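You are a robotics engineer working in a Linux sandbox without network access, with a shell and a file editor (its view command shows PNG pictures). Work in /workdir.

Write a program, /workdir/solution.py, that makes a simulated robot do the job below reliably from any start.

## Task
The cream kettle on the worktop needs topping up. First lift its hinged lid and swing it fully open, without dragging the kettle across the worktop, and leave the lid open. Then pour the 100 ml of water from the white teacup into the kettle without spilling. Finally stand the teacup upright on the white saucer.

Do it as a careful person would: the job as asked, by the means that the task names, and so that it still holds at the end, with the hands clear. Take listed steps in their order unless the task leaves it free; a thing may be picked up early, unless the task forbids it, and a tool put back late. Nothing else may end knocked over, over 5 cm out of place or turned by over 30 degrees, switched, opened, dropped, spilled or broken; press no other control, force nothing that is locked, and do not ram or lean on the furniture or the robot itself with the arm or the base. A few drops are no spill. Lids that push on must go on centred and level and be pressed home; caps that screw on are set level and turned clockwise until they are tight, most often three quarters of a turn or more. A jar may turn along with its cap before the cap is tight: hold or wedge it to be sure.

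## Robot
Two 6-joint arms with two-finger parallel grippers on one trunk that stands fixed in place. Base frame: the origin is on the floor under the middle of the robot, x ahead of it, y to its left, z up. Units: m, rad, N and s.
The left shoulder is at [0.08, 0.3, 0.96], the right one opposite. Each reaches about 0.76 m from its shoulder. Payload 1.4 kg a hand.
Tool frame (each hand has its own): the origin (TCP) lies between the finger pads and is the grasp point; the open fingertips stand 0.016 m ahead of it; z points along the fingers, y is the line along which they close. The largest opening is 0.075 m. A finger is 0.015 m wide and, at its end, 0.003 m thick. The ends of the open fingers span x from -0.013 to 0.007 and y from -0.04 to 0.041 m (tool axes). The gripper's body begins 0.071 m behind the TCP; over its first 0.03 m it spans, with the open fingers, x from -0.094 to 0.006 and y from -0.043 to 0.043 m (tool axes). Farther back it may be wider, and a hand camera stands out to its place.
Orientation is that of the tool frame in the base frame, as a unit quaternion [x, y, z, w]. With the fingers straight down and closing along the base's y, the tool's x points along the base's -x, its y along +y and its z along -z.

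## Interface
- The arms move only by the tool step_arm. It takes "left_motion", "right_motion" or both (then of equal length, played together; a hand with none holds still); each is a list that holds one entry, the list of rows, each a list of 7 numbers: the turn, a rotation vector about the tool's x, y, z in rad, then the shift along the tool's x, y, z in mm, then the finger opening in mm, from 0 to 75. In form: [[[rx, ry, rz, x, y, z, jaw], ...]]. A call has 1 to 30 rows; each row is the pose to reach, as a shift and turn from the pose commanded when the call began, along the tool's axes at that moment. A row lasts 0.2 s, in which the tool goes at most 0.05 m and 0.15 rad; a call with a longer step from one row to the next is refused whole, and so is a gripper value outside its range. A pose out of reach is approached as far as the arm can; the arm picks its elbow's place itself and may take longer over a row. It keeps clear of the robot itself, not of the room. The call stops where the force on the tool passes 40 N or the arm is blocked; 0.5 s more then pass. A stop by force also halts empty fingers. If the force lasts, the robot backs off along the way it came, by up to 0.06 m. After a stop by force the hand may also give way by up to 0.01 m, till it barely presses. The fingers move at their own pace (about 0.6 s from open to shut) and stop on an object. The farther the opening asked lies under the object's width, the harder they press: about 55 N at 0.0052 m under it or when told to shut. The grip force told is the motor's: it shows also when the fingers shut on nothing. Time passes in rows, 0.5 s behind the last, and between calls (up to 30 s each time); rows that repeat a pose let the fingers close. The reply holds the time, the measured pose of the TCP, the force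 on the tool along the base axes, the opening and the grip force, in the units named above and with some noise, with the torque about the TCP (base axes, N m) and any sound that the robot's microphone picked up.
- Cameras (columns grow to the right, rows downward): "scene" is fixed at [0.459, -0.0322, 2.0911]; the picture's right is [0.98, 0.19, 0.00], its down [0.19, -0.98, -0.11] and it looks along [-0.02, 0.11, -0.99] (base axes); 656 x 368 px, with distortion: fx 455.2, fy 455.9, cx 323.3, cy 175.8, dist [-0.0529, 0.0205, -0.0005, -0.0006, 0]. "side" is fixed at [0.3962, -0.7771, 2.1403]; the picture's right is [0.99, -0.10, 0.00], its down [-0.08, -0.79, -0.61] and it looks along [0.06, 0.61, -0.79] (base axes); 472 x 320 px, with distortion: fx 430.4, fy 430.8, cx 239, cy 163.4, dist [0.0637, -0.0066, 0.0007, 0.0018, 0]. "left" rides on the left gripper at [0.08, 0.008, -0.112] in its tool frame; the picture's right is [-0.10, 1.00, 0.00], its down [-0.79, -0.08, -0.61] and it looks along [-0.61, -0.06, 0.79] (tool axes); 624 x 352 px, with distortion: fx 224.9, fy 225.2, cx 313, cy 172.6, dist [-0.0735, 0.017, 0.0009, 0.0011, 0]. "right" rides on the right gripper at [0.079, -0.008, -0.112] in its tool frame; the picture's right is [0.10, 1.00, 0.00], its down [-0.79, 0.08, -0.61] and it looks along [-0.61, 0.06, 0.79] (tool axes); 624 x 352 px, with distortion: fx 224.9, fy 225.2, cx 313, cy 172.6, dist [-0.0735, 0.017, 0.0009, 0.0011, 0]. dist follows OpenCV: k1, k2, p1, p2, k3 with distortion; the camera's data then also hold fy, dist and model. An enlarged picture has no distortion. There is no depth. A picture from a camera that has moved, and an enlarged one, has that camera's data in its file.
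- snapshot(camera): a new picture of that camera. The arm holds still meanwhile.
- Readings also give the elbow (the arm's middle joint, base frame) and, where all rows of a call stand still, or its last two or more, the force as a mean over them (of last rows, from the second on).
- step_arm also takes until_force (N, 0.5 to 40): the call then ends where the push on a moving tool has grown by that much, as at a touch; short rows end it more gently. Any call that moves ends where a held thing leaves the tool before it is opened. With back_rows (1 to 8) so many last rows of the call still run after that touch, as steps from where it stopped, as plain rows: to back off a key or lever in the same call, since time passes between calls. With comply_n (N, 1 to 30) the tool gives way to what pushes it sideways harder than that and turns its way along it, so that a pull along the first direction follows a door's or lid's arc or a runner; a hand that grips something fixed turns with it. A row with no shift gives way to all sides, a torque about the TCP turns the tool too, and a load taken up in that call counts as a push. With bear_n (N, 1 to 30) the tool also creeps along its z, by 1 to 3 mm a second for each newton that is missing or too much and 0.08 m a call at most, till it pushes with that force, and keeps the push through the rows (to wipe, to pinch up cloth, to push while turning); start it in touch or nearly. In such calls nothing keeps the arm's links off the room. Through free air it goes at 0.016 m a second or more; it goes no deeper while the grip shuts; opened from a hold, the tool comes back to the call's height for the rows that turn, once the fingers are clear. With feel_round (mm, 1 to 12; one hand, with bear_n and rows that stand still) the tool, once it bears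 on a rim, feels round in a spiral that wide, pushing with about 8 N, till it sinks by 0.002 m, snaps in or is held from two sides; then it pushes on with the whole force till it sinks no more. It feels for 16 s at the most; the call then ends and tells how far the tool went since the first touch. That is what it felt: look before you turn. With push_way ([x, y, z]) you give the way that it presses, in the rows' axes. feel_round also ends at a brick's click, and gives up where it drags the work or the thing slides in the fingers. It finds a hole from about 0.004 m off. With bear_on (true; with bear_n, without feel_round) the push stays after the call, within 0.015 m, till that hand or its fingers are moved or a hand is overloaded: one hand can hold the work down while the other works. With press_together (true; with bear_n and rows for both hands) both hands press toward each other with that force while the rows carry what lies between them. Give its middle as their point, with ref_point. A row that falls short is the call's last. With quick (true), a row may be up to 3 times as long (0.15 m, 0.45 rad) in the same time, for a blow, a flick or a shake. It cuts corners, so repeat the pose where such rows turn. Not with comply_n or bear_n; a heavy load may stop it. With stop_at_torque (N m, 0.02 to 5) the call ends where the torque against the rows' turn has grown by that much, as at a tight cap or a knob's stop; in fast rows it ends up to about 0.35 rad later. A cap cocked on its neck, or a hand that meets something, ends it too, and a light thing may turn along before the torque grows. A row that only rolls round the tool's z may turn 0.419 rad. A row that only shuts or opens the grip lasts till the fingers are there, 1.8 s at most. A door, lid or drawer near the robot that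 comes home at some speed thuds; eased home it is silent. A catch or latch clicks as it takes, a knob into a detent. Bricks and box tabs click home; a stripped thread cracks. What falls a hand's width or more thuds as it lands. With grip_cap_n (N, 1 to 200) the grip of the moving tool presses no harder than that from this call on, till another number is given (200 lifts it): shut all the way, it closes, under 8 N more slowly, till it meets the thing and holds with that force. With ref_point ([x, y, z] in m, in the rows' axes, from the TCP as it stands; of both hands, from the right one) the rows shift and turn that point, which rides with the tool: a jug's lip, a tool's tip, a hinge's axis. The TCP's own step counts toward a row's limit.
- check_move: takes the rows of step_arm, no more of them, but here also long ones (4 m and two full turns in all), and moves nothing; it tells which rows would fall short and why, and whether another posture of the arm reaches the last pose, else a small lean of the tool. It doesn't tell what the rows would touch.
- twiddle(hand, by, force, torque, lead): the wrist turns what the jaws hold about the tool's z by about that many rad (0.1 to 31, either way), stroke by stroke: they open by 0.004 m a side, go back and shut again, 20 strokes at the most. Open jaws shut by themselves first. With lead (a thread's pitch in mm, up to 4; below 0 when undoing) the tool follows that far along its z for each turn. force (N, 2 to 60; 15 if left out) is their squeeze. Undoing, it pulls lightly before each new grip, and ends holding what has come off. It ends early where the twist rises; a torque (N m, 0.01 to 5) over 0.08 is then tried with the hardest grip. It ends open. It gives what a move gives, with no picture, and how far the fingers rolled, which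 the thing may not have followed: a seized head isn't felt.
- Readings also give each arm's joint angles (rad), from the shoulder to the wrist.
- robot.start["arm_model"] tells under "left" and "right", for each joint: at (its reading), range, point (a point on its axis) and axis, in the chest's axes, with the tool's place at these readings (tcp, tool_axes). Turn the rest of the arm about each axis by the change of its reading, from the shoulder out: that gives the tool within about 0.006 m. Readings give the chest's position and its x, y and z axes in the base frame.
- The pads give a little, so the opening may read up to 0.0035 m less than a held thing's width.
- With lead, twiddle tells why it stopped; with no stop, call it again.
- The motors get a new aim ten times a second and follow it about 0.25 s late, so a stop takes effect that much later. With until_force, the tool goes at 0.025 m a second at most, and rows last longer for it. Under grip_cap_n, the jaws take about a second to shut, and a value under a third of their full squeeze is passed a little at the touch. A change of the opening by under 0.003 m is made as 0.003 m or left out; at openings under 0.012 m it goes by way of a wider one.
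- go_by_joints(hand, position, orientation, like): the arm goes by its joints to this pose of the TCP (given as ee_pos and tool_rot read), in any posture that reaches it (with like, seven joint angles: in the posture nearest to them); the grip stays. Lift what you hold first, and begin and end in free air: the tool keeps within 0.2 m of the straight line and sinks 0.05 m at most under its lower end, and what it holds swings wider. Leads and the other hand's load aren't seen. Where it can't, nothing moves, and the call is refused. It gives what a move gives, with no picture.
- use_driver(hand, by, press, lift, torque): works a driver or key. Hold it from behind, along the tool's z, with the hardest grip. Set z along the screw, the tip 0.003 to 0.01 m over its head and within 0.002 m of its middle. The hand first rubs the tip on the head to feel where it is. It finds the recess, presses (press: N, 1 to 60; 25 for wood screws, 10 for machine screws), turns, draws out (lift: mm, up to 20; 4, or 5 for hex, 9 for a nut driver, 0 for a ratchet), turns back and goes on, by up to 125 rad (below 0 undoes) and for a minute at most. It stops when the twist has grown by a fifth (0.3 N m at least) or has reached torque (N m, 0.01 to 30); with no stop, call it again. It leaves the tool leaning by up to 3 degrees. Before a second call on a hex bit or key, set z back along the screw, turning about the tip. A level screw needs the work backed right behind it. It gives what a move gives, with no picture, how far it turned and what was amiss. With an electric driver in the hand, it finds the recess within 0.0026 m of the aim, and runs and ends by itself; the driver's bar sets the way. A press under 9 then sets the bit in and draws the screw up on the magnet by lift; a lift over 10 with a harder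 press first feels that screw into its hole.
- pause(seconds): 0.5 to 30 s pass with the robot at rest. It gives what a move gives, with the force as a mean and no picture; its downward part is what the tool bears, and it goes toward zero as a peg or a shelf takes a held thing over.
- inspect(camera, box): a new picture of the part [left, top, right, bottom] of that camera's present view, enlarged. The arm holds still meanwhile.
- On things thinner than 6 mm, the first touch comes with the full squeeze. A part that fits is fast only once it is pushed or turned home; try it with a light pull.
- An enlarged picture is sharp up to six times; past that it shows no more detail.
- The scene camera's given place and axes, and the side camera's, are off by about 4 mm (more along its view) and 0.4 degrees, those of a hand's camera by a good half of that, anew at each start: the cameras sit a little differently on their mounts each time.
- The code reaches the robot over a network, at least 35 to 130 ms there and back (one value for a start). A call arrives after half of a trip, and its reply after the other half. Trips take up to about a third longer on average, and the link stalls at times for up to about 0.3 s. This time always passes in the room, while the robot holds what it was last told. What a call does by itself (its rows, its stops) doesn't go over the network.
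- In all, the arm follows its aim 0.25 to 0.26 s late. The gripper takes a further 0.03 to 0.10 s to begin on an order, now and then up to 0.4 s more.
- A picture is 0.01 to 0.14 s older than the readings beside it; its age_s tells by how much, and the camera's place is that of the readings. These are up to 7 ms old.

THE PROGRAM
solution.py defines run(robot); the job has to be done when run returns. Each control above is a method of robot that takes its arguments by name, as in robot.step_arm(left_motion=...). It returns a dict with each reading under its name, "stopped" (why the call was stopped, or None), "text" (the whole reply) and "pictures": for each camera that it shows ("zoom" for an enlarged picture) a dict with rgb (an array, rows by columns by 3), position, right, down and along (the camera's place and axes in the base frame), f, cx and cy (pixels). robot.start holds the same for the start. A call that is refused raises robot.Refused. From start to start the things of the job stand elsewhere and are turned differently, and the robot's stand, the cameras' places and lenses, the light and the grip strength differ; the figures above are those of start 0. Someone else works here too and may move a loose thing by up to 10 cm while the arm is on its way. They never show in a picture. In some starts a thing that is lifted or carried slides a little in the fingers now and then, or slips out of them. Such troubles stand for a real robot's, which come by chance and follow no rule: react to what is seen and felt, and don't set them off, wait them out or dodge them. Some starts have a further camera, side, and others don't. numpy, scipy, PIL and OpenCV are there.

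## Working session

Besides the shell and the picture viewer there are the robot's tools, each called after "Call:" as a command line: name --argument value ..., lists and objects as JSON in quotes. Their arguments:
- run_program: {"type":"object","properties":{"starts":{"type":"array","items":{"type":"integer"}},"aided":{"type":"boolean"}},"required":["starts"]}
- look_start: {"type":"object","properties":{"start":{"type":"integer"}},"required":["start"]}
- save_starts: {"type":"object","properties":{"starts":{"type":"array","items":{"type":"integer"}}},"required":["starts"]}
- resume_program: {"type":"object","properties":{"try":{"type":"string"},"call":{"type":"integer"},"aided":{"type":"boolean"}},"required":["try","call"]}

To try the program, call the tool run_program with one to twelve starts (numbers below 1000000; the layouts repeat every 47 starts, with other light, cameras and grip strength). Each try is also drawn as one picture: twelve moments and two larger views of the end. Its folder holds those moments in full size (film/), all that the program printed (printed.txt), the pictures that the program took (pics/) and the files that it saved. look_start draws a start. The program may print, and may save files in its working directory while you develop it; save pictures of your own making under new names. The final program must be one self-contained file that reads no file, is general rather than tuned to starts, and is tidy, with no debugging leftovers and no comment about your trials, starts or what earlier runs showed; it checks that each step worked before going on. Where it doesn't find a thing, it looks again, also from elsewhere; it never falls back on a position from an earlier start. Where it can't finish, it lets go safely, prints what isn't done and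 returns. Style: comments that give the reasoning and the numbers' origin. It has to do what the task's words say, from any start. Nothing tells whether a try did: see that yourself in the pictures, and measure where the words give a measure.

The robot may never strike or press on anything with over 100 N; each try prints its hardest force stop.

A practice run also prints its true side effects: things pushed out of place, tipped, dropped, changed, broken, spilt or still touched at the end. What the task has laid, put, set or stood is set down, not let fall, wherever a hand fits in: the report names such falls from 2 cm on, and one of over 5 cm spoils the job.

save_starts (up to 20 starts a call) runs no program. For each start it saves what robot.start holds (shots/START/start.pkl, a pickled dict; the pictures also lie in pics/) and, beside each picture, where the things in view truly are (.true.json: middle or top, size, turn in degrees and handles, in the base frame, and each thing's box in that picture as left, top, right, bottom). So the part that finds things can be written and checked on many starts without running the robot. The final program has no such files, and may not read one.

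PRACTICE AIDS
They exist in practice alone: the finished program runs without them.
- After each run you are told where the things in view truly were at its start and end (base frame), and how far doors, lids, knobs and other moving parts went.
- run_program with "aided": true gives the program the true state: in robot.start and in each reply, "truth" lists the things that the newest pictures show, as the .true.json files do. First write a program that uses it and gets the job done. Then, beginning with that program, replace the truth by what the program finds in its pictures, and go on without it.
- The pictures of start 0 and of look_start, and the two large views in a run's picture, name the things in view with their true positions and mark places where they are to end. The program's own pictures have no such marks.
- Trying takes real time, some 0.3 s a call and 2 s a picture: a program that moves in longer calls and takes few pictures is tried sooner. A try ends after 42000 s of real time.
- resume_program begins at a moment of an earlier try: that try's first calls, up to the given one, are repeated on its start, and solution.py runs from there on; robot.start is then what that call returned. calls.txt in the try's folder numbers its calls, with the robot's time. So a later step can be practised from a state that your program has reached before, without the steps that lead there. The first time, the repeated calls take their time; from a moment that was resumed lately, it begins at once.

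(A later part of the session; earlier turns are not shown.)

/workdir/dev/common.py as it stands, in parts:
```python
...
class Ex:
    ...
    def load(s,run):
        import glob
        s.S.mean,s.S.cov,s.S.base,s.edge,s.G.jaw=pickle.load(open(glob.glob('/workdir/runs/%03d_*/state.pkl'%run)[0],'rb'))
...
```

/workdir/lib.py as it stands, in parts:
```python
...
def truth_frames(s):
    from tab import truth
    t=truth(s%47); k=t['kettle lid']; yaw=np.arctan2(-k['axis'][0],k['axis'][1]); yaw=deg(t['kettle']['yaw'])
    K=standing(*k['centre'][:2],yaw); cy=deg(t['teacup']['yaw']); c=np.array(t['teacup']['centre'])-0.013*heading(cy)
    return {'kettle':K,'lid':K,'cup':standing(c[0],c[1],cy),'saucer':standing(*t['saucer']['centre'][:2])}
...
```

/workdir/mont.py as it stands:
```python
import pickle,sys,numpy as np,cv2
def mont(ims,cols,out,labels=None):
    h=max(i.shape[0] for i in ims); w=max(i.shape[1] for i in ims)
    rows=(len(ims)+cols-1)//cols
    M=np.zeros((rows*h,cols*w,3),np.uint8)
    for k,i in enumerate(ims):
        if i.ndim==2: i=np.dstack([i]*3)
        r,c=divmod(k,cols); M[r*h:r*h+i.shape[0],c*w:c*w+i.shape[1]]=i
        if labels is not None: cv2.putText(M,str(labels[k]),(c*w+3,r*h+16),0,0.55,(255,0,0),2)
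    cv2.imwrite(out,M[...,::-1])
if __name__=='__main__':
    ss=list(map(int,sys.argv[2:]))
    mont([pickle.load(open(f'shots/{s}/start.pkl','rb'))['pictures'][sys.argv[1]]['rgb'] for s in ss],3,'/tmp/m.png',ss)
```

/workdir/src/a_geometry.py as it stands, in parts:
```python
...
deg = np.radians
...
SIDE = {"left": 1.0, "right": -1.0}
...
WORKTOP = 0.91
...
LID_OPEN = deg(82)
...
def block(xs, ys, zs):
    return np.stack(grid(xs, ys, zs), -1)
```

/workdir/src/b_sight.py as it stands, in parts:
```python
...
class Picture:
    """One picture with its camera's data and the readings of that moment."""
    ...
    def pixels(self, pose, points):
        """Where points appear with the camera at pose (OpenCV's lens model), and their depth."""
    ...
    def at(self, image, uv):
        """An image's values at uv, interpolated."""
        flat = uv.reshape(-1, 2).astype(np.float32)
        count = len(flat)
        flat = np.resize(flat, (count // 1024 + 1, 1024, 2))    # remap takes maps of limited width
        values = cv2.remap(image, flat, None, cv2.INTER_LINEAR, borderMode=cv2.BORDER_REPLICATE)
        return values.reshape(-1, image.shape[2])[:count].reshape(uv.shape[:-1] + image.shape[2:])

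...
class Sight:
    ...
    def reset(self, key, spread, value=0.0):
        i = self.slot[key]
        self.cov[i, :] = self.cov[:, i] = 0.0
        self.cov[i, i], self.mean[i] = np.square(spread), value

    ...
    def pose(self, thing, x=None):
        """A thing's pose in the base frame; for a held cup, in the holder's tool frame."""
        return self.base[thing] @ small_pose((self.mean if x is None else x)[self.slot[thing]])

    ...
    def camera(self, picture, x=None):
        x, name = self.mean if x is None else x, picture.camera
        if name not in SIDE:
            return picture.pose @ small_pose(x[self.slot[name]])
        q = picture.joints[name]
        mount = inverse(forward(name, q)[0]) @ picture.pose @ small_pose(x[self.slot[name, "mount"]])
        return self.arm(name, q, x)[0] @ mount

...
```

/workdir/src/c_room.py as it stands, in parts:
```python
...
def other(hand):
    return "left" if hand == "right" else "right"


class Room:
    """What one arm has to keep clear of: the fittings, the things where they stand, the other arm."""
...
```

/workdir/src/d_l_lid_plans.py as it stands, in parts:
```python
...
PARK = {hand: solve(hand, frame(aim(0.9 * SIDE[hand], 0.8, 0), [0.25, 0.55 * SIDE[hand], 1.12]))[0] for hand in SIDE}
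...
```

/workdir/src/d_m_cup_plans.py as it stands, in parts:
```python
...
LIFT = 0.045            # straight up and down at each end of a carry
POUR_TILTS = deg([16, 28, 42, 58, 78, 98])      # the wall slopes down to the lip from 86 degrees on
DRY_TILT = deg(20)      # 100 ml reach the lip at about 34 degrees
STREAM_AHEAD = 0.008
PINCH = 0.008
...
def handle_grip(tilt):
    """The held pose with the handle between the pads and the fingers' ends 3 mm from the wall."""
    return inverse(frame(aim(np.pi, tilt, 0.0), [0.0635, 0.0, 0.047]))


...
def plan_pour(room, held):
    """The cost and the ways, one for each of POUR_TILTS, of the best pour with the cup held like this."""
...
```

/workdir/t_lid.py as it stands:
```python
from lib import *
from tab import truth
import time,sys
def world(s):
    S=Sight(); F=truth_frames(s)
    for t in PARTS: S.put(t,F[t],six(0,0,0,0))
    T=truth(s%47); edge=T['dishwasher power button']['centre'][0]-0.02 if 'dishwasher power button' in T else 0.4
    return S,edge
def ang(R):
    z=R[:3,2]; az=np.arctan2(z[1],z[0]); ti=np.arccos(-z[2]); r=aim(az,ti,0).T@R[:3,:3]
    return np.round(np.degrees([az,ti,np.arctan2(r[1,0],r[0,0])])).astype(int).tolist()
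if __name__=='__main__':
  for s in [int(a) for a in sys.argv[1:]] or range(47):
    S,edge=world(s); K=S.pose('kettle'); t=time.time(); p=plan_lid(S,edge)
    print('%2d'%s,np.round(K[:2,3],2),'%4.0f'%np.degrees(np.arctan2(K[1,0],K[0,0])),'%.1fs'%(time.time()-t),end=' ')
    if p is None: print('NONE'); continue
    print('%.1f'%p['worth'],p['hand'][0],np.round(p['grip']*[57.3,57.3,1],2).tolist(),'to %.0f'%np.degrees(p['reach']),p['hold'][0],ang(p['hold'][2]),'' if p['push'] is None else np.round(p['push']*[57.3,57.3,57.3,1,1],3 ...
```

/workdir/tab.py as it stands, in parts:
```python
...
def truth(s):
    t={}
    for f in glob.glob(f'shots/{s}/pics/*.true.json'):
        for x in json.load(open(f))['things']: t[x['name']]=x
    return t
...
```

```bash
cd /workdir && cat t_tmp.py | head -12; cat tab.py | head -14; python - <<'EOF'
import json,numpy as np,glob
from tab import truth
rows=[]
for s in range(47):
    T=truth(s)
    e=T['dishwasher start button']['centre'][0]-.02 if 'dishwasher start button' in T else np.nan
    c=T['teacup']; cx=c['centre'][0]-.013*np.cos(np.radians(c['yaw'])); k=T['kettle']; kx=k['centre'][0]-0.028*np.cos(np.radians(k['yaw']))
    b=T.get('kettle base',{'centre':[np.nan]*3})
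    if 'size' in b and s<8: print(b)
    rows.append([e,cx-e,T['saucer']['centre'][0]-e,kx-e,b['centre'][0]-e,b['centre'][1],b['centre'][1]-T['saucer']['centre'][1],min(cx-.043,T['saucer']['centre'][0]-.075,kx-.078)-e])
r=np.array(rows); np.set_printoptions(precision=3,suppress=True)
print(np.nanpercentile(r,[0,10,50,90,100],axis=0), np.isnan(r).sum(0))
EOF
```

```text
from t_lid import *
h='left'
def body(p):
    r,z=np.hypot(p[...,0],p[...,1]),p[...,2]
    return to_corner(r-np.interp(z,[0.03,KETTLE_TOP],[KETTLE_FOOT_R,KETTLE_TOP_R]),z-KETTLE_TOP)
B=hand_balls(0.005)
def env(held,lip,tilt,above=0.015):
    D,az=grid(np.arange(0.4,0.8,0.01),deg(np.arange(0,360,7.5)))
    way=np.c_[0*az+lip,az,0*az,D,0*az,0*az+above]; K=standing(0.064,0.3)
    T=pouring(K,way,deg(tilt))@inverse(held); q,sp=solve(h,T); ok=sp>0.04
    if not ok.any(): return 0,0
    _,J,ax=forward(h,q[ok]); c,r=arm_balls(J,ax); P=np.concatenate([carry(T[ok],B[:,:3]),c],1)-np.c_[0.06+D[ok],0.3+0*D[ok],WORKTOP+0*D[ok]][:,None]
import json,sys,pickle,glob,os,numpy as np
def truth(s):
    t={}
    for f in glob.glob(f'shots/{s}/pics/*.true.json'):
        for x in json.load(open(f))['things']: t[x['name']]=x
    return t
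if __name__=='__main__':
  for s in sorted(int(os.path.basename(p)) for p in glob.glob('shots/*')):
    t=truth(s)
    d=pickle.load(open(f'shots/{s}/start.pkl','rb'))
    f=lambda n:'%.3f %6.3f'%tuple(t[n]['centre'][:2]) if n in t else '   --   --  '
    print('%2d'%s,'S' if 'side' in d['pictures'] else '-','lid',f('kettle lid'),'%4d'%t['kettle']['yaw'],'cup',f('teacup'),'%4d'%t['teacup']['yaw'],'sau',f('saucer'),'base',f('kettle base'),'z%.2f'%t['kettle']['foot_top_z'][0],'L',np.round(d['left_ee_pos'],2),'R',np.round(d['right_ee_pos'],2), t['teacup']['size'][1], t['kettle']['size'][1])
{'name': 'kettle base', 'centre': [0.681, -0.252, 0.921], 'size': [0.179, 0.179, 0.023], 'yaw': -90.0, 'tilt': 0, 'foot_top_z': [0.91, 0.933]}
{'name': 'kettle base', 'centre': [0.676, -0.352, 0.921], 'size': [0.179, 0.179, 0.023], 'yaw': -90.0, 'tilt': 0, 'foot_top_z': [0.91, 0.933], 'box': [-12, 350, 17, 357]}
{'name': 'kettle base', 'centre': [0.728, -0.271, 0.921], 'size': [0.179, 0.179, 0.023], 'yaw': -90.0, 'tilt': 0, 'foot_top_z': [0.91, 0.933]}
{'name': 'kettle base', 'centre': [0.728, -0.281, 0.921], 'size': [0.179, 0.179, 0.023], 'yaw': -90.0, 'tilt': 0, 'foot_top_z': [0.91, 0.933]}
[[ 0.33   0.041  0.061  0.11   0.281 -0.402 -0.108 -0.014]
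 [ 0.33   0.079  0.075  0.156  0.299 -0.339 -0.086 -0.002]
 [ 0.38   0.187  0.107  0.268  0.348 -0.285 -0.009  0.032]
 [ 0.425  0.265  0.148  0.338  0.348 -0.242  0.054  0.062]
 [ 0.48   0.301  0.156  0.368  0.377 -0.219  0.059  0.078]] [ 5  5  5  5 21 20 20  5]
```

```bash
cd /workdir && cat lib.py | head -40; python - <<'EOF'
import re
s=open('src/d_m_cup_plans.py').read()
s=s.replace("POUR_TILTS = deg([16, 28, 42, 58, 78, 98])      # the wall slopes down to the lip from 86 degrees on","POUR_TILTS = deg([16, 30, 45, 60, 76, 93])      # the wall slopes down to the lip from 86 degrees on")
s=s.replace("STREAM_AHEAD = 0.008","STREAM_AHEAD = -0.003")
open('src/d_m_cup_plans.py','w').write(s)
EOF
cat > t_pour.py <<'EOF'
from t_lid import *
G={'h50':handle_grip(deg(50)),'h59':handle_grip(deg(59)),'h75':handle_grip(deg(75))}
for s in [int(a) for a in sys.argv[1:]] or range(47):
    S,edge=world(s); S.reset('lid',1e-3,LID_OPEN); K=S.pose('kettle'); t=time.time()
    out='%2d %s %4.0f'%(s,np.round(K[:2,3],2),np.degrees(np.arctan2(K[1,0],K[0,0])))
    for h in SIDE:
        room=Room(S,h,edge,PARK[other(h)]); del room.poses['cup']; out+=' | '
        for n,held in G.items():
            c,w=plan_pour(room,held); out+='%5.1f'%c if w is not None else '    .'
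            if len(sys.argv)==2 and w is not None: print(h,n); print(np.round(w*[57.3,57.3,57.3,1000,1000,1000]))
    print(out,'%.0fs'%(time.time()-t),flush=True)
EOF
export OMP_NUM_THREADS=1 OPENBLAS_NUM_THREADS=1; (python t_pour.py $(seq 0 23) > /tmp/a.txt & python t_pour.py $(seq 24 46) > /tmp/b.txt; wait); cat /tmp/a.txt /tmp/b.txt
```

```text
import glob,pickle
for _f in sorted(glob.glob('/workdir/src/[a-y]_*.py')): exec(compile(open(_f).read(),_f,'exec'))
from mont import mont
def loadr(n,s): return pickle.load(open(f'/workdir/runs/{n:03d}_start{s}/log.pkl','rb'))
def mkpic(e):
    r=e['read']; P=Picture(e['cam'],e['pic'],{h:np.delete(r[h+'_joint angles'],2) for h in SIDE},{h:r[h+'_width'] for h in SIDE}); P.rgb=e['pic']['rgb']; return P
def truth_frames(s):
    from tab import truth
    t=truth(s%47); k=t['kettle lid']; yaw=np.arctan2(-k['axis'][0],k['axis'][1]); yaw=deg(t['kettle']['yaw'])
    K=standing(*k['centre'][:2],yaw); cy=deg(t['teacup']['yaw']); c=np.array(t['teacup']['centre'])-0.013*heading(cy)
    return {'kettle':K,'lid':K,'cup':standing(c[0],c[1],cy),'saucer':standing(*t['saucer']['centre'][:2])}
def draw(P,cam,frames,o,s=1,ok=None):
    im=cv2.resize(P.rgb,None,fx=s,fy=s,interpolation=cv2.INTER_CUBIC) if s!=1 else P.rgb.copy()
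    uv=P.pixels(cam,o.points(frames))[0]
    for i,(u,v) in enumerate(uv):
        c=(255,0,0) if ok is not None and not ok[i] else (0,200,0)
        x,y=int(round((u+.5)*s-.5)),int(round((v+.5)*s-.5))
        if 0<=x<im.shape[1]-1 and 0<=y<im.shape[0]-1: im[y:y+(2 if s>1 else 1),x:x+2]=c
    return im
 0 [0.6  0.14]  -71 |   1.0  0.6  0.5 |     .  1.9  0.8 6s
 1 [0.59 0.01]   11 |   1.4  0.7  0.6 |   2.2  1.2  0.7 7s
 2 [ 0.47 -0.16]  169 |   3.1  1.7  0.8 |   2.7  1.8  1.0 12s
 3 [0.64 0.04]   57 |   1.5  0.9  0.5 |   3.4  1.8  0.6 7s
 4 [0.68 0.04]  -87 |   2.7  1.3  0.5 |     .  2.8  0.8 5s
 5 [ 0.65 -0.02] -127 |   3.1  1.4  0.6 |     .    .  1.1 5s
 6 [ 0.72 -0.04]  159 |     .    .    . |     .    .  1.6 2s
 7 [0.64 0.08] -155 |   2.5  1.3  0.6 |     .    .    . 5s
 8 [ 0.64 -0.11]  -76 |     .  2.8  0.8 |   1.4  0.9  0.5 6s
 9 [0.62 0.  ]   45 |   1.6  0.9  0.5 |   2.8  1.6  0.7 6s
10 [ 0.56 -0.08]  147 |     .    .    . |   1.3  0.9  0.5 8s
11 [0.55 0.03]  -29 |   1.8  1.2  0.8 |   1.1  0.6  0.5 8s
12 [ 0.67 -0.04]  176 |     .    .  3.6 |     .    .  1.5 3s
13 [0.55 0.14]  127 |   1.9  1.3  0.7 |   2.2  1.2  0.5 9s
14 [0.66 0.08]  134 |     .  3.8  1.1 |     .  2.7  0.9 6s
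15 [0.57 0.01] -169 |   2.1  1.3  0.7 |     .  3.6  1.5 10s
16 [ 0.61 -0.03] -159 |   2.6  1.4  0.7 |     .    .    . 7s
17 [0.61 0.03]   45 |   1.3  0.8  0.5 |   2.9  1.8  0.7 7s
18 [0.65 0.07]  153 |     .    .    . |     .  2.8  0.8 5s
19 [ 0.74 -0.15]  160 |     .    .    . |     .    .  1.9 2s
20 [0.67 0.06]   98 |   3.0  1.3  0.6 |     .  2.3  0.7 6s
21 [0.73 0.09]  113 |     .  4.2  1.0 |     .    .  3.4 3s
22 [0.6  0.02]  129 |     .  3.2  1.3 |   1.6  1.0  0.5 8s
23 [ 0.68 -0.01]   80 |     .  1.9  0.8 |     .  1.6  0.6 4s
24 [ 0.6  -0.06]  117 |     .  3.7  1.1 |   1.2  0.8  0.5 8s
25 [ 0.58 -0.06] -164 |   2.2  1.2  0.6 |     .  9.2  4.0 9s
26 [0.55 0.03]   21 |   0.9  0.6  0.6 |   2.0  1.0  0.7 7s
27 [ 0.63 -0.01]   29 |   1.9  1.1  0.5 |   3.3  1.8  0.9 7s
28 [ 0.59 -0.01]   -3 |   2.0  1.0  0.6 |   1.7  0.7  0.6 7s
29 [0.67 0.07]   15 |   2.4  1.3  0.6 |     .  3.5  1.3 5s
30 [0.61 0.04] -131 |   1.4  0.9  0.5 |     .    .  2.1 6s
31 [0.65 0.11] -180 |     .  5.5  2.3 |     .    .  2.6 5s
32 [0.66 0.05] -180 |     .    .  1.5 |     .    .  2.0 3s
33 [0.54 0.  ]  -21 |   1.8  1.1  0.7 |   1.0  0.6  0.6 7s
34 [0.68 0.05]   27 |   2.7  1.3  0.6 |     .  4.5  1.8 5s
35 [ 0.59 -0.08] -176 |     .  2.2  0.7 |   6.2  3.7  1.8 9s
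36 [0.64 0.04]  -59 |   2.0  1.1  0.6 |   3.1  1.4  0.6 6s
37 [ 0.7 -0.1] -171 |     .    .  5.5 |     .    .    . 1s
38 [ 0.52 -0.12] -171 |   2.2  1.3  0.6 |   5.0  3.7  3.0 12s
39 [0.71 0.07] -123 |     .  1.6  0.7 |     .    .    . 3s
40 [0.7  0.02] -165 |     .    .  1.5 |     .    .    . 2s
41 [0.57 0.05]   -2 |   1.3  0.8  0.6 |   1.7  0.9  0.6 7s
42 [ 0.62 -0.03]   45 |   1.8  1.1  0.5 |   2.3  1.3  0.7 7s
43 [0.59 0.01]  120 |   3.9  2.1  0.9 |   1.3  0.8  0.5 10s
44 [ 0.65 -0.01] -134 |   2.7  1.3  0.7 |     .    .  1.9 6s
45 [0.66 0.02] -100 |   2.1  1.2  0.5 |     .  2.2  0.8 6s
46 [0.67 0.04]   53 |   2.2  1.2  0.5 |     .  2.7  0.8 5s
```

```bash
cd /workdir && cat > t_edge.py <<'EOF'
from t_lid import *
def pic(s,cam='scene'):
    d=pickle.load(open(f'shots/{s}/start.pkl','rb'))
    P=Picture(cam,d['pictures'][cam],{h:np.delete(d[h+'_joint angles'],2) for h in SIDE},{h:d[h+'_width'] for h in SIDE}); P.rgb=d['pictures'][cam]['rgb']; return P
if __name__=='__main__':
    ims=[];tags=[]
    for s in (0,3,6,9,12,19,21,34,37,40,44,46):
        P=pic(s); S,edge=world(s)
        xs=np.arange(0.9,0.2,-0.003); ys=np.arange(0.6,-0.6,-0.003)
        pts=np.stack(np.meshgrid(xs,ys,[WORKTOP],indexing='ij'),-1)[:,:,0]
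        uv=P.pixels(P.pose,pts)[0]; im=P.at(P.rgb,uv).copy()
        i=int(round((0.9-edge)/0.003)); im[i,:12]=(255,0,0); im[i,-12:]=(255,0,0); im[i,195:205]=(255,0,0)
        ims.append(im); tags.append(str(s))
    mont(ims,3,'/tmp/m.png',tags)
EOF
python t_edge.py
```

```text
(no output)
```

View /tmp/m.png

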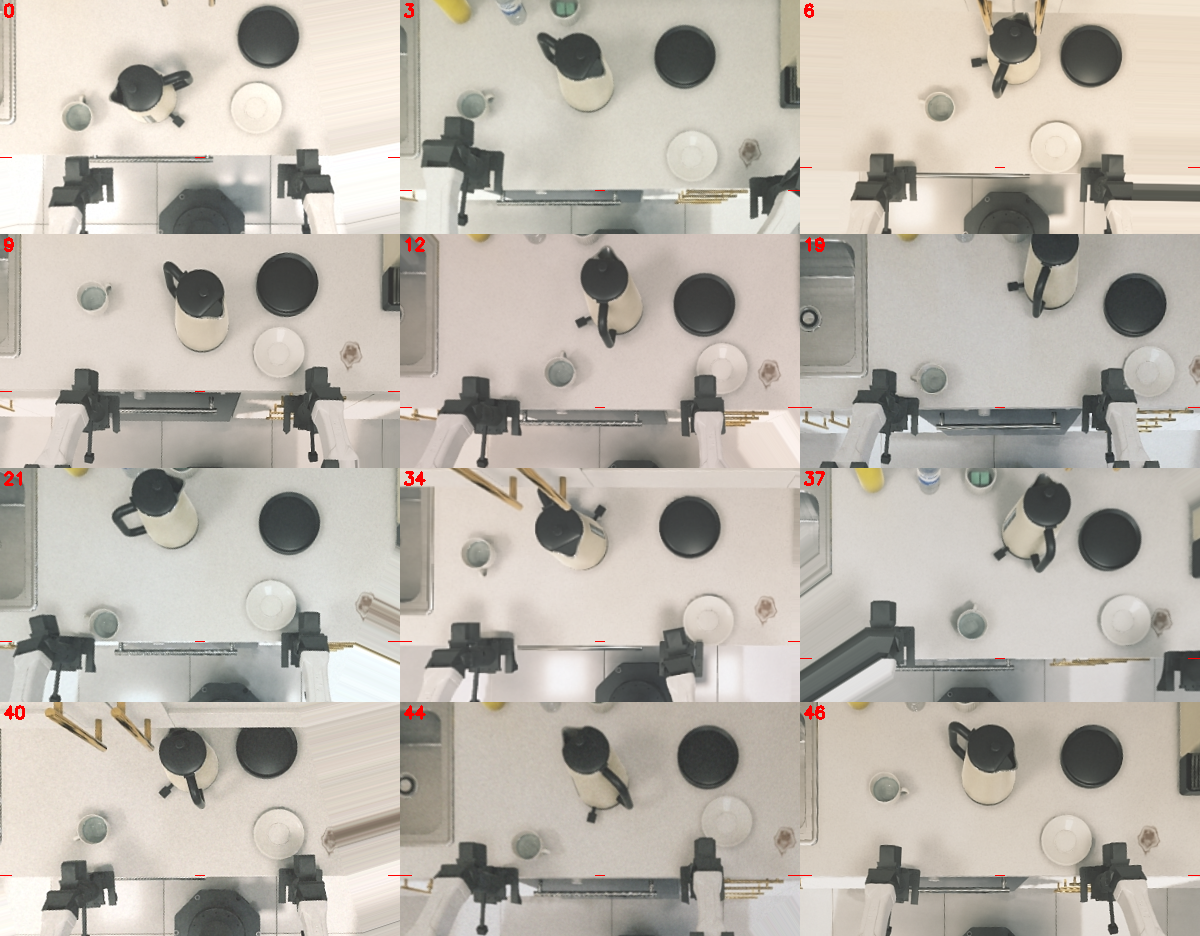

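```bash
cd /workdir && python - <<'EOF'
from t_edge import *
names={}
for s in range(60):
    for n,t in truth(s).items(): names.setdefault(n,[]).append((s,t))
for n,v in names.items():
    c=np.array([t['centre'] for s,t in v]); print(n,len(v),c.min(0),c.max(0),v[0][1].get('size'))
ims=[]
for s,cam in ((37,'scene'),(3,'scene'),(46,'scene'),(37,'side'),(3,'side'),(12,'side'),(46,'side'),(9,'side')):
    try: P=pic(s,cam)
    except KeyError: continue
    F=truth_frames(s); uv=P.pixels(P.pose,F['saucer'][None,:3,3]+[0,-.1,0])[0][0].astype(int)
    im=np.pad(P.rgb,((60,60),(60,60),(0,0)))[uv[1]+10:uv[1]+110,uv[0]+10:uv[0]+110]
    ims.append(cv2.resize(im,(300,300),interpolation=cv2.INTER_CUBIC))
mont(ims,4,'/tmp/m.png',['']*len(ims))
EOF
```

```text
kettle lid 60 [ 0.466 -0.158  1.109] [0.741 0.139 1.109] None
teacup 60 [0.412 0.076 0.941] [0.685 0.451 0.941] [0.112, 0.086, 0.062]
kettle 60 [ 0.438 -0.152  1.008] [0.722 0.162 1.008] [0.219, 0.156, 0.196]
saucer 60 [ 0.398 -0.441  0.92 ] [ 0.599 -0.121  0.92 ] [0.15, 0.148, 0.02]
dishwasher power button 58 [0.35  0.07  0.771] [0.5   0.37  0.771] None
dishwasher program dial 60 [0.341 0.01  0.777] [0.491 0.31  0.777] None
dishwasher start button 54 [ 0.35  -0.27   0.771] [0.5   0.03  0.771] None
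kettle switch 39 [ 0.433 -0.181  0.932] [0.696 0.24  0.932] None
top right waiters' station drawer 56 [ 0.576 -0.572  0.788] [ 0.726 -0.322  0.788] None
second right waiters' station drawer 39 [ 0.626 -0.472  0.642] [ 0.726 -0.322  0.642] None
kettle base 33 [ 0.661 -0.402  0.921] [ 0.789 -0.219  0.921] [0.179, 0.179, 0.023]
coffee machine pod lever 7 [ 0.635 -0.6    1.145] [ 0.635 -0.5    1.145] None
milk jug 4 [ 0.493 -0.82   0.96 ] [ 0.587 -0.72   0.96 ] [0.115, 0.075, 0.1]
dishwasher door 1 [0.437 0.22  0.467] [0.437 0.22  0.467] None
```

View /tmp/m.png

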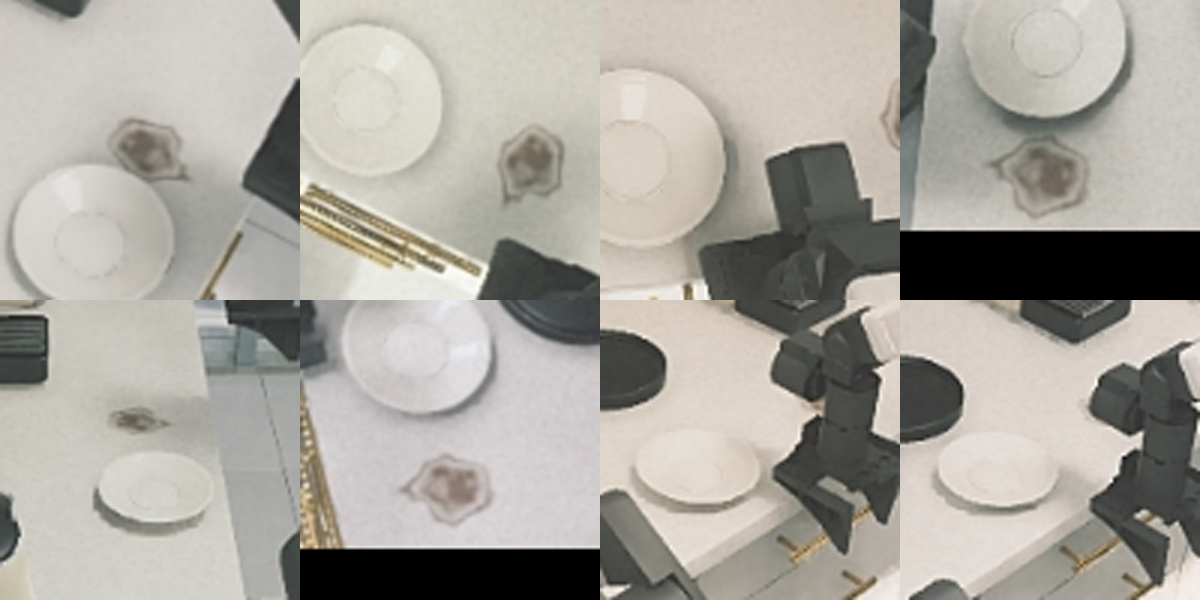

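```bash
cd /workdir && cat > t_edge2.py <<'EOF'
from t_edge import *
def front_edge(self,picture):
    nearest=min(self.pose(t)[0,3] for t in self.base)
    xs,ys=np.arange(nearest+0.02,nearest-0.25,-0.002),np.arange(-0.3,0.3,0.005)
    uv=picture.pixels(self.camera(picture),block(xs,ys,(WORKTOP,)))[0].reshape(len(xs),len(ys),2)
    lab=cv2.blur(picture.at(picture.lab,uv),(5,1))
    steps=np.median(np.linalg.norm(lab[4:]-lab[:-4],axis=-1),axis=1)
    return xs[2:-2],steps
for s in range(60):
  S,edge=world(s); out='%2d %.2f'%(s,edge)
  for cam in ('scene','side'):
    try: P=pic(s,cam)
    except KeyError: continue
    xs,st=front_edge(S,P); base=np.percentile(st[:20],30); i=np.argmax(st>base+2.0); i+=np.argmax(st[i:i+4])
    out+=' | %5.1f base %.1f before %.1f peak %.1f'%((xs[i]-edge)*1000,base,st[:max(i-6,1)].max(),st[i])
  print(out)
EOF
python t_edge2.py
```

```text
 0 0.43 |   3.2 base 0.8 before 1.1 peak 41.2 |   3.2 base 0.8 before 1.3 peak 7.9
 1 0.38 |  -3.0 base 0.8 before 1.1 peak 11.6 |  -7.0 base 0.8 before 1.7 peak 5.0
 2 0.33 |  -6.0 base 0.7 before 0.9 peak 34.4 |  -8.0 base 1.0 before 1.5 peak 6.0
 3 0.33 |   1.0 base 0.4 before 0.7 peak 29.5 |  -3.0 base 0.5 before 0.9 peak 9.7
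 4 0.33 |  -5.5 base 0.7 before 0.9 peak 18.0 |  -9.5 base 0.6 before 0.9 peak 4.5
 5 0.38 |   1.0 base 0.4 before 0.6 peak 15.2 | -11.0 base 1.1 before 2.8 peak 3.7
 6 0.40 | -17.0 base 0.4 before 0.5 peak 31.8 | -27.0 base 0.6 before 0.8 peak 9.7
 7 0.38 |  -4.0 base 0.6 before 0.9 peak 18.0 |  -8.0 base 1.0 before 1.6 peak 5.2
 8 0.33 |  -8.0 base 0.4 before 0.6 peak 19.0 |  -8.0 base 0.7 before 0.9 peak 11.9
 9 0.43 |  -0.0 base 0.4 before 0.5 peak 28.2 |   8.0 base 0.6 before 1.8 peak 6.4
10 0.38 |  -3.0 base 0.9 before 1.3 peak 21.8 | 145.0 base 1.5 before 1.6 peak 3.9
11 0.33 |  -5.0 base 0.6 before 0.9 peak 29.1 |  -5.0 base 0.6 before 1.1 peak 7.3
12 0.38 |  -5.0 base 0.4 before 0.5 peak 28.2 |  -7.0 base 0.8 before 1.2 peak 11.3
13 0.38 |  -9.0 base 0.8 before 1.3 peak 13.4 |  -9.0 base 1.1 before 2.3 peak 8.4
14 0.33 |   7.0 base 0.7 before 1.0 peak 18.9 |  -7.0 base 0.8 before 1.6 peak 12.1
15 0.38 |   7.0 base 0.9 before 1.3 peak 13.1 |  -7.0 base 0.9 before 1.8 peak 10.7
16 0.48 |  -3.0 base 0.8 before 1.6 peak 22.1 |  -5.0 base 0.8 before 1.3 peak 7.0
17 0.38 |   8.0 base 0.7 before 0.9 peak 25.9 |  34.0 base 0.3 before 0.9 peak 6.2
18 0.38 |   3.0 base 0.7 before 0.9 peak 15.0 | -17.0 base 1.1 before 2.0 peak 4.1
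19 0.38 |  -0.8 base 0.7 before 0.9 peak 24.5 | -14.8 base 0.7 before 1.2 peak 4.5
20 0.33 |  -1.0 base 0.7 before 0.9 peak 27.3 |  -1.0 base 0.7 before 0.9 peak 13.0
21 0.38 |  -1.7 base 0.6 before 0.8 peak 21.8 |   0.3 base 0.6 before 0.7 peak 25.5
22 0.38 |  -5.0 base 0.4 before 0.6 peak 14.2 |   1.0 base 0.5 before 0.7 peak 6.9
23 0.38 |  -5.0 base 0.4 before 0.5 peak 22.9 |  15.0 base 1.0 before 1.3 peak 4.1
24 0.43 | -11.3 base 0.7 before 1.0 peak 30.8 |  -1.3 base 0.8 before 1.5 peak 3.3
25 0.38 |   4.0 base 0.4 before 0.6 peak 24.8 | -16.0 base 0.8 before 1.8 peak 19.4
26 0.33 |   2.1 base 0.4 before 0.6 peak 44.7 |  -7.9 base 0.5 before 1.2 peak 11.5
27 0.33 |  -2.0 base 0.4 before 0.5 peak 28.8 |   2.0 base 0.4 before 0.6 peak 15.1
28 0.38 |  -7.2 base 0.7 before 0.9 peak 21.7 | -199.2 base 1.4 before 3.0 peak 34.4
29 0.38 |  -4.0 base 0.5 before 0.9 peak 9.8 |  -8.0 base 0.4 before 1.2 peak 4.4
30 0.33 |   5.0 base 0.4 before 0.8 peak 25.5 |   1.0 base 0.7 before 1.1 peak 6.7
31 0.33 | -10.0 base 0.5 before 0.7 peak 33.1 | -14.0 base 1.0 before 2.5 peak 11.8
32 0.38 |  -7.0 base 0.5 before 0.8 peak 18.5 |  -1.0 base 0.5 before 2.2 peak 17.7
33 0.38 |  -6.2 base 0.8 before 1.5 peak 20.3 |  -0.2 base 1.6 before 2.2 peak 4.8
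34 0.38 | -10.0 base 0.4 before 0.5 peak 22.3 |  -6.0 base 0.9 before 2.5 peak 8.4
35 0.38 |  -8.0 base 0.4 before 0.6 peak 9.5 |  -0.0 base 0.8 before 1.6 peak 3.3
36 0.38 |  -3.0 base 0.5 before 0.7 peak 21.5 |  -5.0 base 0.4 before 0.5 peak 23.7
37 0.33 |  -0.8 base 0.3 before 0.5 peak 24.0 | -12.8 base 0.7 before 0.9 peak 7.0
38 0.38 |  -2.0 base 0.9 before 1.8 peak 9.6 |  -4.0 base 0.6 before 1.0 peak 3.8
39 0.38 |   6.9 base 0.5 before 0.7 peak 12.7 | -15.1 base 0.4 before 1.4 peak 21.7
40 0.38 |  -4.0 base 0.8 before 1.1 peak 21.1 |   4.0 base 0.6 before 0.8 peak 19.3
41 0.38 |  -7.0 base 0.4 before 0.5 peak 25.0 |  -3.0 base 0.7 before 0.9 peak 7.5
42 0.33 |  -3.0 base 0.5 before 0.7 peak 28.6 |  -3.0 base 0.6 before 0.8 peak 8.3
43 0.48 |  -2.0 base 0.9 before 1.1 peak 18.7 |  96.0 base 1.3 before 1.4 peak 4.4
44 0.38 |  -6.4 base 0.8 before 1.1 peak 25.6 | -96.4 base 0.8 before 2.8 peak 4.7
45 0.38 |  -5.0 base 0.6 before 0.8 peak 26.1 |   3.0 base 0.6 before 1.0 peak 7.9
46 0.38 |  -1.0 base 0.4 before 0.7 peak 18.5 |   5.0 base 1.2 before 2.1 peak 7.3
47 0.43 |   1.2 base 1.1 before 1.5 peak 27.2 |  85.2 base 0.9 before 1.1 peak 4.1
48 0.38 |  -3.0 base 0.4 before 0.5 peak 11.4 |  -7.0 base 0.5 before 0.7 peak 4.2
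49 0.33 |  -0.0 base 0.6 before 0.8 peak 30.2 | -14.0 base 0.5 before 1.5 peak 11.1
50 0.33 |   5.0 base 0.7 before 1.0 peak 19.6 |   7.0 base 0.4 before 0.6 peak 9.0
51 0.33 |   0.5 base 0.4 before 0.5 peak 23.7 | -53.5 base 1.5 before 2.5 peak 8.9
52 0.38 |  -3.0 base 0.4 before 0.6 peak 16.4 |  -5.0 base 0.7 before 1.0 peak 12.7
53 0.40 | -31.0 base 0.8 before 1.2 peak 24.5 | -27.0 base 0.4 before 1.2 peak 6.8
54 0.38 |  -8.0 base 0.4 before 0.6 peak 15.2 |  -4.0 base 0.6 before 1.3 peak 7.4
55 0.33 |  -2.0 base 0.3 before 0.4 peak 13.2 |   6.0 base 0.3 before 0.5 peak 9.6
56 0.43 |  -0.0 base 0.5 before 0.6 peak 14.0 |   2.0 base 0.7 before 1.1 peak 6.7
57 0.38 |  -7.0 base 0.9 before 1.3 peak 37.8 | -15.0 base 1.3 before 2.7 peak 26.0
58 0.33 |  -5.0 base 0.5 before 0.6 peak 36.7 |  -3.0 base 0.5 before 2.0 peak 8.6
59 0.38 |   3.0 base 0.8 before 1.0 peak 34.8 |  -9.0 base 0.8 before 1.0 peak 6.8
```

```bash
cd /workdir && cat dev/ex7.py dev/ex8.py dev/ex9.py dev/ex10.py dev/ex11.py; for r in 020 023 024 025 026; do echo == $r; cut -c1-190 runs/${r}_*/printed.txt | head -22; done
```

```text
def run(robot):
  try:
    E=Ex(robot); G,S=E.G,E.S; E.begin(); E.cal('left'); E.cal('right')
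    E.reach('left',frame(aim(deg(-15),deg(68),0),[-0.054,0.002,0.205])@shift([-0.006,0,-0.016]),0.0,Z)
    print(G.glide('left',shift([0,0,-.035])@G.tool('left'),speed=.02)); E.tr('down','left'); print(inverse(S.pose('kettle'))@G.tool('left')@[0.006,0,0.016,1]); G.snapshot('left')
    E.reach('right',frame(aim(deg(85),deg(85),0),KNOB)@shift([0.0,0,-0.003]),0.045)
    G.set_jaw('right',0,200,6); E.tr('grip','right'); G.close_up('scene',S.pose('kettle')[:3,3]+.2*Z,.12); G.close_up('side',S.pose('kettle')[:3,3]+.2*Z,.12); E.keep()
  finally: save()
def run(robot):
  try:
    E=Ex(robot); G=E.G; G.jaw={'left':0.0,'right':0.0}
    print(E.lead('left',np.r_[-6*Z,0,0,0])); E.tr('press','left'); h='right'
    K=standing(0.535,0.001,deg(-21)); T0=G.tool(h); K=shift(T0[:3,3]-carry(K,KNOB[None])[0])@K; g=inverse(K)@T0
    for k,d in enumerate([0.03]+[0.012]*3):
        T=G.tool(h); G.send(h,np.array([shift([0,0,d*min(1,(j+1)/3)])@T for j in range(3)]),T)
    a=E.tr(k,h); cmd=shift([0,0,.066])@T0
    for k in range(12):
        b=deg(6*k); step=K@lid_swing(b+deg(6))@inverse(lid_swing(b))@inverse(K); p0,p1=(carry(K@lid_swing(c),KNOB[None])[0] for c in (b,b+deg(6)))
        new=frame(step[:3,:3]@cmd[:3,:3],cmd[:3,3]+p1-p0)
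        st=G.send(h,between(cmd,new,4)[1:],cmd); cmd=G.tool(h) if st else new
        a=E.tr((k,np.round(1000*(cmd[:3,3]-G.tool(h)[:3,3])).tolist()),h)
        if a>45 or G.width(h)<0.01: break
    G.set_jaw(h,0.045); E.tr('let go',h); G.note(robot.pause(seconds=4)); E.tr('p',h)
  finally: save()
def run(robot):
  try:
    E=Ex(robot); G=E.G; G.jaw={'left':0.0,'right':0.0}
    print(E.lead('left',np.r_[-6*Z,0,0,0])); E.tr('press','left'); h='right'
    K=standing(0.535,0.001,deg(-21)); T0=G.tool(h); K=shift(T0[:3,3]-carry(K,KNOB[None])[0])@K; g=inverse(K)@T0
    q0=G.joints(h); print(q0)
    for k,d in enumerate([0.03]+[0.012]*3):
        T=G.tool(h); G.send(h,np.array([shift([0,0,d*min(1,(j+1)/3)])@T for j in range(3)]),T)
        a=E.tr(k,h); print(G.joints(h)-q0)
    cmd=shift([0,0,.066])@T0
    for b in (8,8,16,28,40,52,64,72,78,82,86):
        new=K@lid_swing(deg(b))@g
        st=G.send(h,between(cmd,new,6)[1:],cmd); cmd=G.tool(h) if st else new
        a=E.tr((b,np.round(1000*(cmd[:3,3]-G.tool(h)[:3,3])).tolist()),h); print(solve(h,cmd)[0]-G.joints(h),solve(h,cmd)[1])
        if G.width(h)<0.01: break
    G.snapshot('side')
    G.set_jaw(h,0.045); E.tr('let go',h); G.note(robot.pause(seconds=4)); E.tr('p',h); G.snapshot('side')
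  finally: save()
def run(robot):
  try:
    E=Ex(robot); G=E.G; G.jaw={'left':0.0,'right':0.0}; h='left'
    print(E.lead('left',np.r_[6*Z,0,0,0])); E.tr('unpress',h)
    T=G.tool(h); x=heading(deg(-21))
    G.glide(h,shift(.06*Z)@T,speed=.06); E.tr('up',h)
    G.glide(h,shift(.05*x)@G.tool(h),speed=.04); a0=E.tr('fwd',h)
    G.glide(h,shift(.013*x)@G.tool(h),speed=.04); E.tr('fwd',h); G.snapshot('side')
    G.set_jaw('right',0.06); E.tr('let go',h)
    G.glide('right',G.tool('right')@shift([0,0,-.09]),speed=.06); E.tr('away',h)
    for k in range(9):
        G.glide(h,shift(.006*x)@G.tool(h),speed=.02); a=E.tr(k,h)
        if a>81.5: break
    G.snapshot('side'); G.snapshot('left')
    for k in range(3):
        G.glide(h,shift(-.008*x)@G.tool(h),speed=.02); a=E.tr(k,h)
    G.note(robot.pause(seconds=4)); E.tr('p',h);G.snapshot('side')
  finally: save()
def run(robot):
  try:
    E=Ex(robot); G,S=E.G,E.S; E.load(20); G.jaw={'left':0.0,'right':0.06}; h='left'; S.reset('lid',1e-3,LID_OPEN)
    K=S.pose('kettle')
    for x,y in ((-.07,0),(-.08,0),(-.09,0),(-.062,.015),(-.066,-.014),(-.05,.028),(-.046,0),(-.035,0),(-.052,-.04)):
        g=K@frame(aim(deg(-15),deg(50),0),[x,y,0.208])@shift([-0.006,0,-0.016])
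        G.glide(h,g,speed=.05); G.settle(h,g); p0=(inverse(K)@G.tool(h)@[0.006,0,0.016,1])[:3]
        G.glide(h,shift([0,0,-.03])@G.tool(h),speed=.02); print((x,y),p0,(inverse(K)@G.tool(h)@[0.006,0,0.016,1])[:3])
        G.glide(h,shift([0,0,.035])@G.tool(h),speed=.04)
    E.tr('end',h); G.glide(h,K@frame(aim(deg(-15),deg(60),0),[-.1,0,0.3])); G.snapshot('left')
    G.note(robot.inspect(camera='scene',box=[300,130,420,230]))
  finally: save()
== 020
None
down lid -0.0 [0.589, -0.02, 1.109] 0 -21.0 w 0.0 [3.2, -1.7, 3.4] [0.09, 0.04, -0.05] [0.4748, 0.0288, 1.1209] p1.85 r-0.01  
[-0.048 -0.     0.193  1.   ]
grip lid 0.0 [0.589, -0.02, 1.109] 0 -21.0 w 0.0226 [-1.45, -1.02, 0.68] [-0.02, -0.02, -0.05] [0.5231, 0.0037, 1.1314] p1.70 r-0.08  
== 023
None
press lid -0.0 [0.589, -0.02, 1.109] 0 -21.0 w 0.0 [-0.6, -0.6, 6.9] [-0.01, -0.05, -0.01] [0.4745, 0.0295, 1.1181] p1.85 r-0.00  
[ 0.384  0.3    1.552 -0.148  0.845 -0.08 ]
0 lid 0.1 [0.589, -0.021, 1.109] 0 -22.0 w 0.0226 [-11.6, -3.2, -9.2] [0.01, -0.6, -0.06] [0.5233, 0.0027, 1.133] p1.78 r-0.12  
[ 0.002  0.016 -0.084  0.146  0.007 -0.035]
1 lid 0.2 [0.589, -0.021, 1.109] 0 -22.0 w 0.0226 [-8.1, -3.6, -8.4] [-0.21, -0.64, -0.06] [0.5235, 0.0025, 1.1335] p1.82 r-0.13  
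[ 0.002  0.032 -0.137  0.223  0.007 -0.047]
2 lid 0.2 [0.589, -0.021, 1.109] 0 -22.0 w 0.0226 [-7.0, -2.7, -11.6] [-0.18, -0.61, 0.1] [0.5235, 0.0016, 1.1341] p1.85 r-0.13  
[ 0.002  0.046 -0.184  0.289  0.008 -0.053]
3 lid 3.8 [0.587, -0.025, 1.109] 0 -23.0 w 0.0226 [-6.4, -0.9, -10.3] [0.04, 0.13, 0.21] [0.5234, 0.0002, 1.1391] p1.88 r-0.09  
[ 0.     0.058 -0.241  0.361  0.021 -0.006]
(8, [1.0, 0.0, 3.0]) lid 4.8 [0.589, -0.022, 1.109] 0 -22.0 w 0.0226 [5.5, 1.8, 4.0] [-0.16, -0.03, -0.18] [0.5257, 0.0017, 1.1382] p1.74 r0.03  
[-0.     0.001 -0.004 -0.011  0.002  0.015] 0.777343084240193
(8, [1.0, 1.0, 3.0]) lid 4.8 [0.589, -0.022, 1.109] 0 -22.0 w 0.0226 [2.98, 1.43, 2.82] [-0.1, 0.02, -0.15] [0.5262, 0.0009, 1.1379] p1.74 r0.03  
[ 0.002  0.001 -0.004 -0.011  0.002  0.015] 0.777343084240193
(16, [2.0, 1.0, 5.0]) lid 11.5 [0.589, -0.022, 1.109] 0 -22.0 w 0.0226 [-4.9, -1.0, -2.8] [-0.04, -0.14, 0.12] [0.5299, -0.001, 1.146] p1.75 r0.14  
[-0.002  0.012 -0.032  0.016 -0.003  0.025] 0.7419359895805204
(28, [2.0, 2.0, 4.0]) lid 23.9 [0.589, -0.022, 1.109] 0 -22.0 w 0.0226 [-9.5, -3.0, -6.2] [0.2, -0.26, 0.22] [0.5388, -0.0049, 1.1595] p1.77 r0.33  
[ 0.001  0.014 -0.031  0.014 -0.     0.018] 0.6845661419251381
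(40, [3.0, 1.0, 2.0]) lid 35.9 [0.589, -0.022, 1.109] 0 -22.0 w 0.0226 [-8.8, -2.2, -4.4] [0.04, -0.22, -0.02] [0.5493, -0.0086, 1.1706] p1.79 r0.52  
[ 0.001  0.02  -0.038  0.015  0.002  0.017] 0.4952274690476428
(52, [3.0, 0.0, 2.0]) lid 48.4 [0.589, -0.022, 1.109] 0 -22.0 w 0.0226 [-14.6, -4.8, -6.6] [0.39, -0.23, -0.03] [0.5625, -0.0137, 1.1791] p1.81 r0.72  
== 024
None
press lid -0.0 [0.589, -0.02, 1.109] 0 -21.0 w 0.0 [-0.6, -0.6, 6.9] [-0.01, -0.05, -0.01] [0.4745, 0.0295, 1.1181] p1.85 r-0.00  
[ 0.384  0.3    1.552 -0.148  0.845 -0.08 ]
0 lid 0.1 [0.589, -0.021, 1.109] 0 -22.0 w 0.0226 [-11.6, -3.2, -9.2] [0.01, -0.6, -0.06] [0.5233, 0.0027, 1.133] p1.78 r-0.12  
[ 0.002  0.016 -0.084  0.146  0.007 -0.035]
1 lid 0.1 [0.589, -0.021, 1.109] 0 -22.0 w 0.0226 [-7.6, -2.5, -9.4] [-0.08, -0.48, 0.17] [0.5232, 0.0021, 1.1334] p1.82 r-0.13  
[ 0.002  0.028 -0.13   0.214  0.008 -0.047]
2 lid 0.2 [0.589, -0.021, 1.109] 0 -22.0 w 0.0226 [-9.1, -2.2, -10.7] [-0.21, -0.61, 0.01] [0.5237, 0.0015, 1.1343] p1.85 r-0.13  
[ 0.002  0.044 -0.182  0.288  0.008 -0.053]
3 lid 3.5 [0.587, -0.024, 1.109] 0 -23.0 w 0.0226 [-3.4, -2.1, -8.3] [-0.01, 0.24, 0.14] [0.5234, 0.0, 1.1389] p1.88 r-0.09  
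[ 0.     0.056 -0.236  0.356  0.021 -0.009]
(8, [1.0, 1.0, 4.0]) lid 5.0 [0.589, -0.021, 1.109] 0 -22.0 w 0.0226 [0.4, -1.5, 0.1] [-0.15, -0.02, 0.02] [0.5262, 0.0008, 1.1381] p1.74 r0.03  
[ 0.002 -0.003  0.003 -0.02   0.006  0.015] 0.777343084240193
(8, [1.0, 1.0, 4.0]) lid 5.0 [0.589, -0.021, 1.109] 0 -22.0 w 0.0226 [2.34, 1.06, 2.57] [-0.11, 0.01, -0.11] [0.5261, 0.0009, 1.1382] p1.74 r0.03  
[ 0.002 -0.003  0.003 -0.02   0.006  0.015] 0.777343084240193
(16, [1.0, 1.0, 5.0]) lid 11.7 [0.589, -0.022, 1.109] 0 -22.0 w 0.0226 [-5.4, -1.1, -3.1] [-0.01, -0.19, 0.08] [0.5299, -0.0012, 1.1462] p1.75 r0.14  
[-0.     0.01  -0.028  0.012 -0.001  0.024] 0.7419359895805204
(28, [2.0, 1.0, 3.0]) lid 23.9 [0.589, -0.022, 1.109] 0 -22.0 w 0.0226 [-7.9, -2.5, -4.6] [0.0, -0.23, 0.04] [0.5384, -0.0045, 1.1595] p1.77 r0.33  
[-0.     0.018 -0.04   0.025 -0.002  0.017] 0.6845661419251381
(40, [3.0, 2.0, 3.0]) lid 35.6 [0.589, -0.022, 1.109] 0 -22.0 w 0.0226 [-11.1, -2.7, -5.0] [-0.01, -0.22, 0.12] [0.5494, -0.0093, 1.1702] p1.80 r0.51  
[ 0.001  0.021 -0.041  0.013 -0.     0.024] 0.4952274690476428
(52, [4.0, 0.0, 1.0]) lid 48.3 [0.589, -0.022, 1.109] 0 -22.0 w 0.0226 [-1.0, -1.5, 0.3] [-0.02, -0.17, -0.03] [0.5621, -0.0141, 1.1796] p1.80 r0.72  
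== 025
None
unpress lid 60.3 [0.589, -0.022, 1.109] 0 -22.0 w 0.0 [-3.5, 1.2, -1.0] [-0.03, -0.1, 0.0] [0.4745, 0.0294, 1.1209] p1.84 r0.00  
up lid 60.3 [0.589, -0.022, 1.109] 0 -22.0 w 0.0 [-4.1, 2.9, -4.1] [-0.02, -0.09, -0.02] [0.4742, 0.0298, 1.1663] p1.89 r0.00  
fwd lid 60.4 [0.589, -0.022, 1.109] 0 -22.0 w 0.0 [-4.9, 1.5, -3.7] [-0.08, -0.05, 0.03] [0.5197, 0.0098, 1.1677] p1.89 r-0.00  
fwd lid 60.4 [0.589, -0.022, 1.109] 0 -22.0 w 0.0 [-7.5, 3.5, -5.6] [-0.02, -0.04, 0.05] [0.5321, 0.0051, 1.1668] p1.89 r-0.00  
let go lid 57.3 [0.589, -0.022, 1.109] 0 -22.0 w 0.0 [-5.14, 1.92, -3.44] [-0.04, -0.11, 0.06] [0.5321, 0.0052, 1.1671] p1.89 r-0.00  
away lid 57.4 [0.589, -0.022, 1.109] 0 -22.0 w 0.0 [-5.2, 2.4, -3.8] [-0.07, -0.07, 0.07] [0.5322, 0.0053, 1.1672] p1.89 r-0.00  
0 lid 60.0 [0.589, -0.022, 1.109] 0 -22.0 w 0.0 [-4.0, 1.7, -3.5] [-0.06, -0.05, 0.03] [0.5367, 0.0032, 1.167] p1.89 r-0.00  
1 lid 63.7 [0.589, -0.022, 1.109] 0 -22.0 w 0.0 [-8.6, 3.7, -7.5] [-0.04, -0.04, -0.03] [0.543, -0.0, 1.1655] p1.90 r-0.00  
2 lid 69.4 [0.589, -0.022, 1.109] 0 -22.0 w 0.0 [-9.1, 4.7, -6.2] [-0.07, -0.06, 0.03] [0.5482, -0.002, 1.1666] p1.90 r-0.00  
3 lid 75.9 [0.589, -0.022, 1.109] 0 -22.0 w 0.0 [-3.0, 1.2, -3.3] [-0.06, 0.02, 0.03] [0.5538, -0.0039, 1.1683] p1.89 r-0.00  
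4 lid 82.0 [0.589, -0.022, 1.109] 0 -22.0 w 0.0 [-6.8, 3.6, -4.4] [-0.05, -0.06, 0.05] [0.5599, -0.0063, 1.1669] p1.89 r-0.00  
0 lid 82.0 [0.589, -0.022, 1.109] 0 -22.0 w 0.0 [6.2, -2.7, 4.3] [0.03, 0.04, 0.01] [0.5568, -0.0047, 1.1568] p1.92 r-0.00  
1 lid 82.0 [0.589, -0.022, 1.109] 0 -22.0 w 0.0 [6.4, -3.3, 4.3] [0.01, 0.08, -0.01] [0.5488, -0.0015, 1.1571] p1.92 r-0.00  
2 lid 82.0 [0.589, -0.022, 1.109] 0 -22.0 w 0.0 [6.9, -3.9, 5.1] [0.01, 0.09, -0.03] [0.5417, 0.0024, 1.1569] p1.92 r-0.00  
p lid 82.0 [0.589, -0.022, 1.109] 0 -22.0 w 0.0 [5.04, -2.7, 3.17] [0.03, 0.09, 0.0] [0.5416, 0.0023, 1.1567] p1.92 r-0.00  
== 026
(-0.07, 0) [-0.072  0.     0.21 ] [-0.063 -0.001  0.191]
(-0.08, 0) [-0.08   0.     0.208] [-0.081  0.     0.193]
(-0.09, 0) [-0.09  -0.     0.208] [-0.09  -0.     0.177]
(-0.062, 0.015) [-0.062  0.015  0.208] [-0.056  0.014  0.192]
(-0.066, -0.014) [-0.066 -0.015  0.208] [-0.061 -0.015  0.192]
(-0.05, 0.028) [-0.049  0.029  0.208] [-0.04   0.026  0.191]
(-0.046, 0) [-0.045  0.     0.203] [-0.041 -0.002  0.185]
(-0.035, 0) [-0.035 -0.001  0.209] [-0.031 -0.002  0.177]
(-0.052, -0.04) [-0.052 -0.039  0.209] [-0.053 -0.039  0.179]
end lid 81.9 [0.589, -0.022, 1.109] 0 -22.0 w 0.0 [-4.2, 2.9, -3.7] [-0.02, -0.07, 0.01] [0.4596, -0.0081, 1.1519] p2.21 r0.04  
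```

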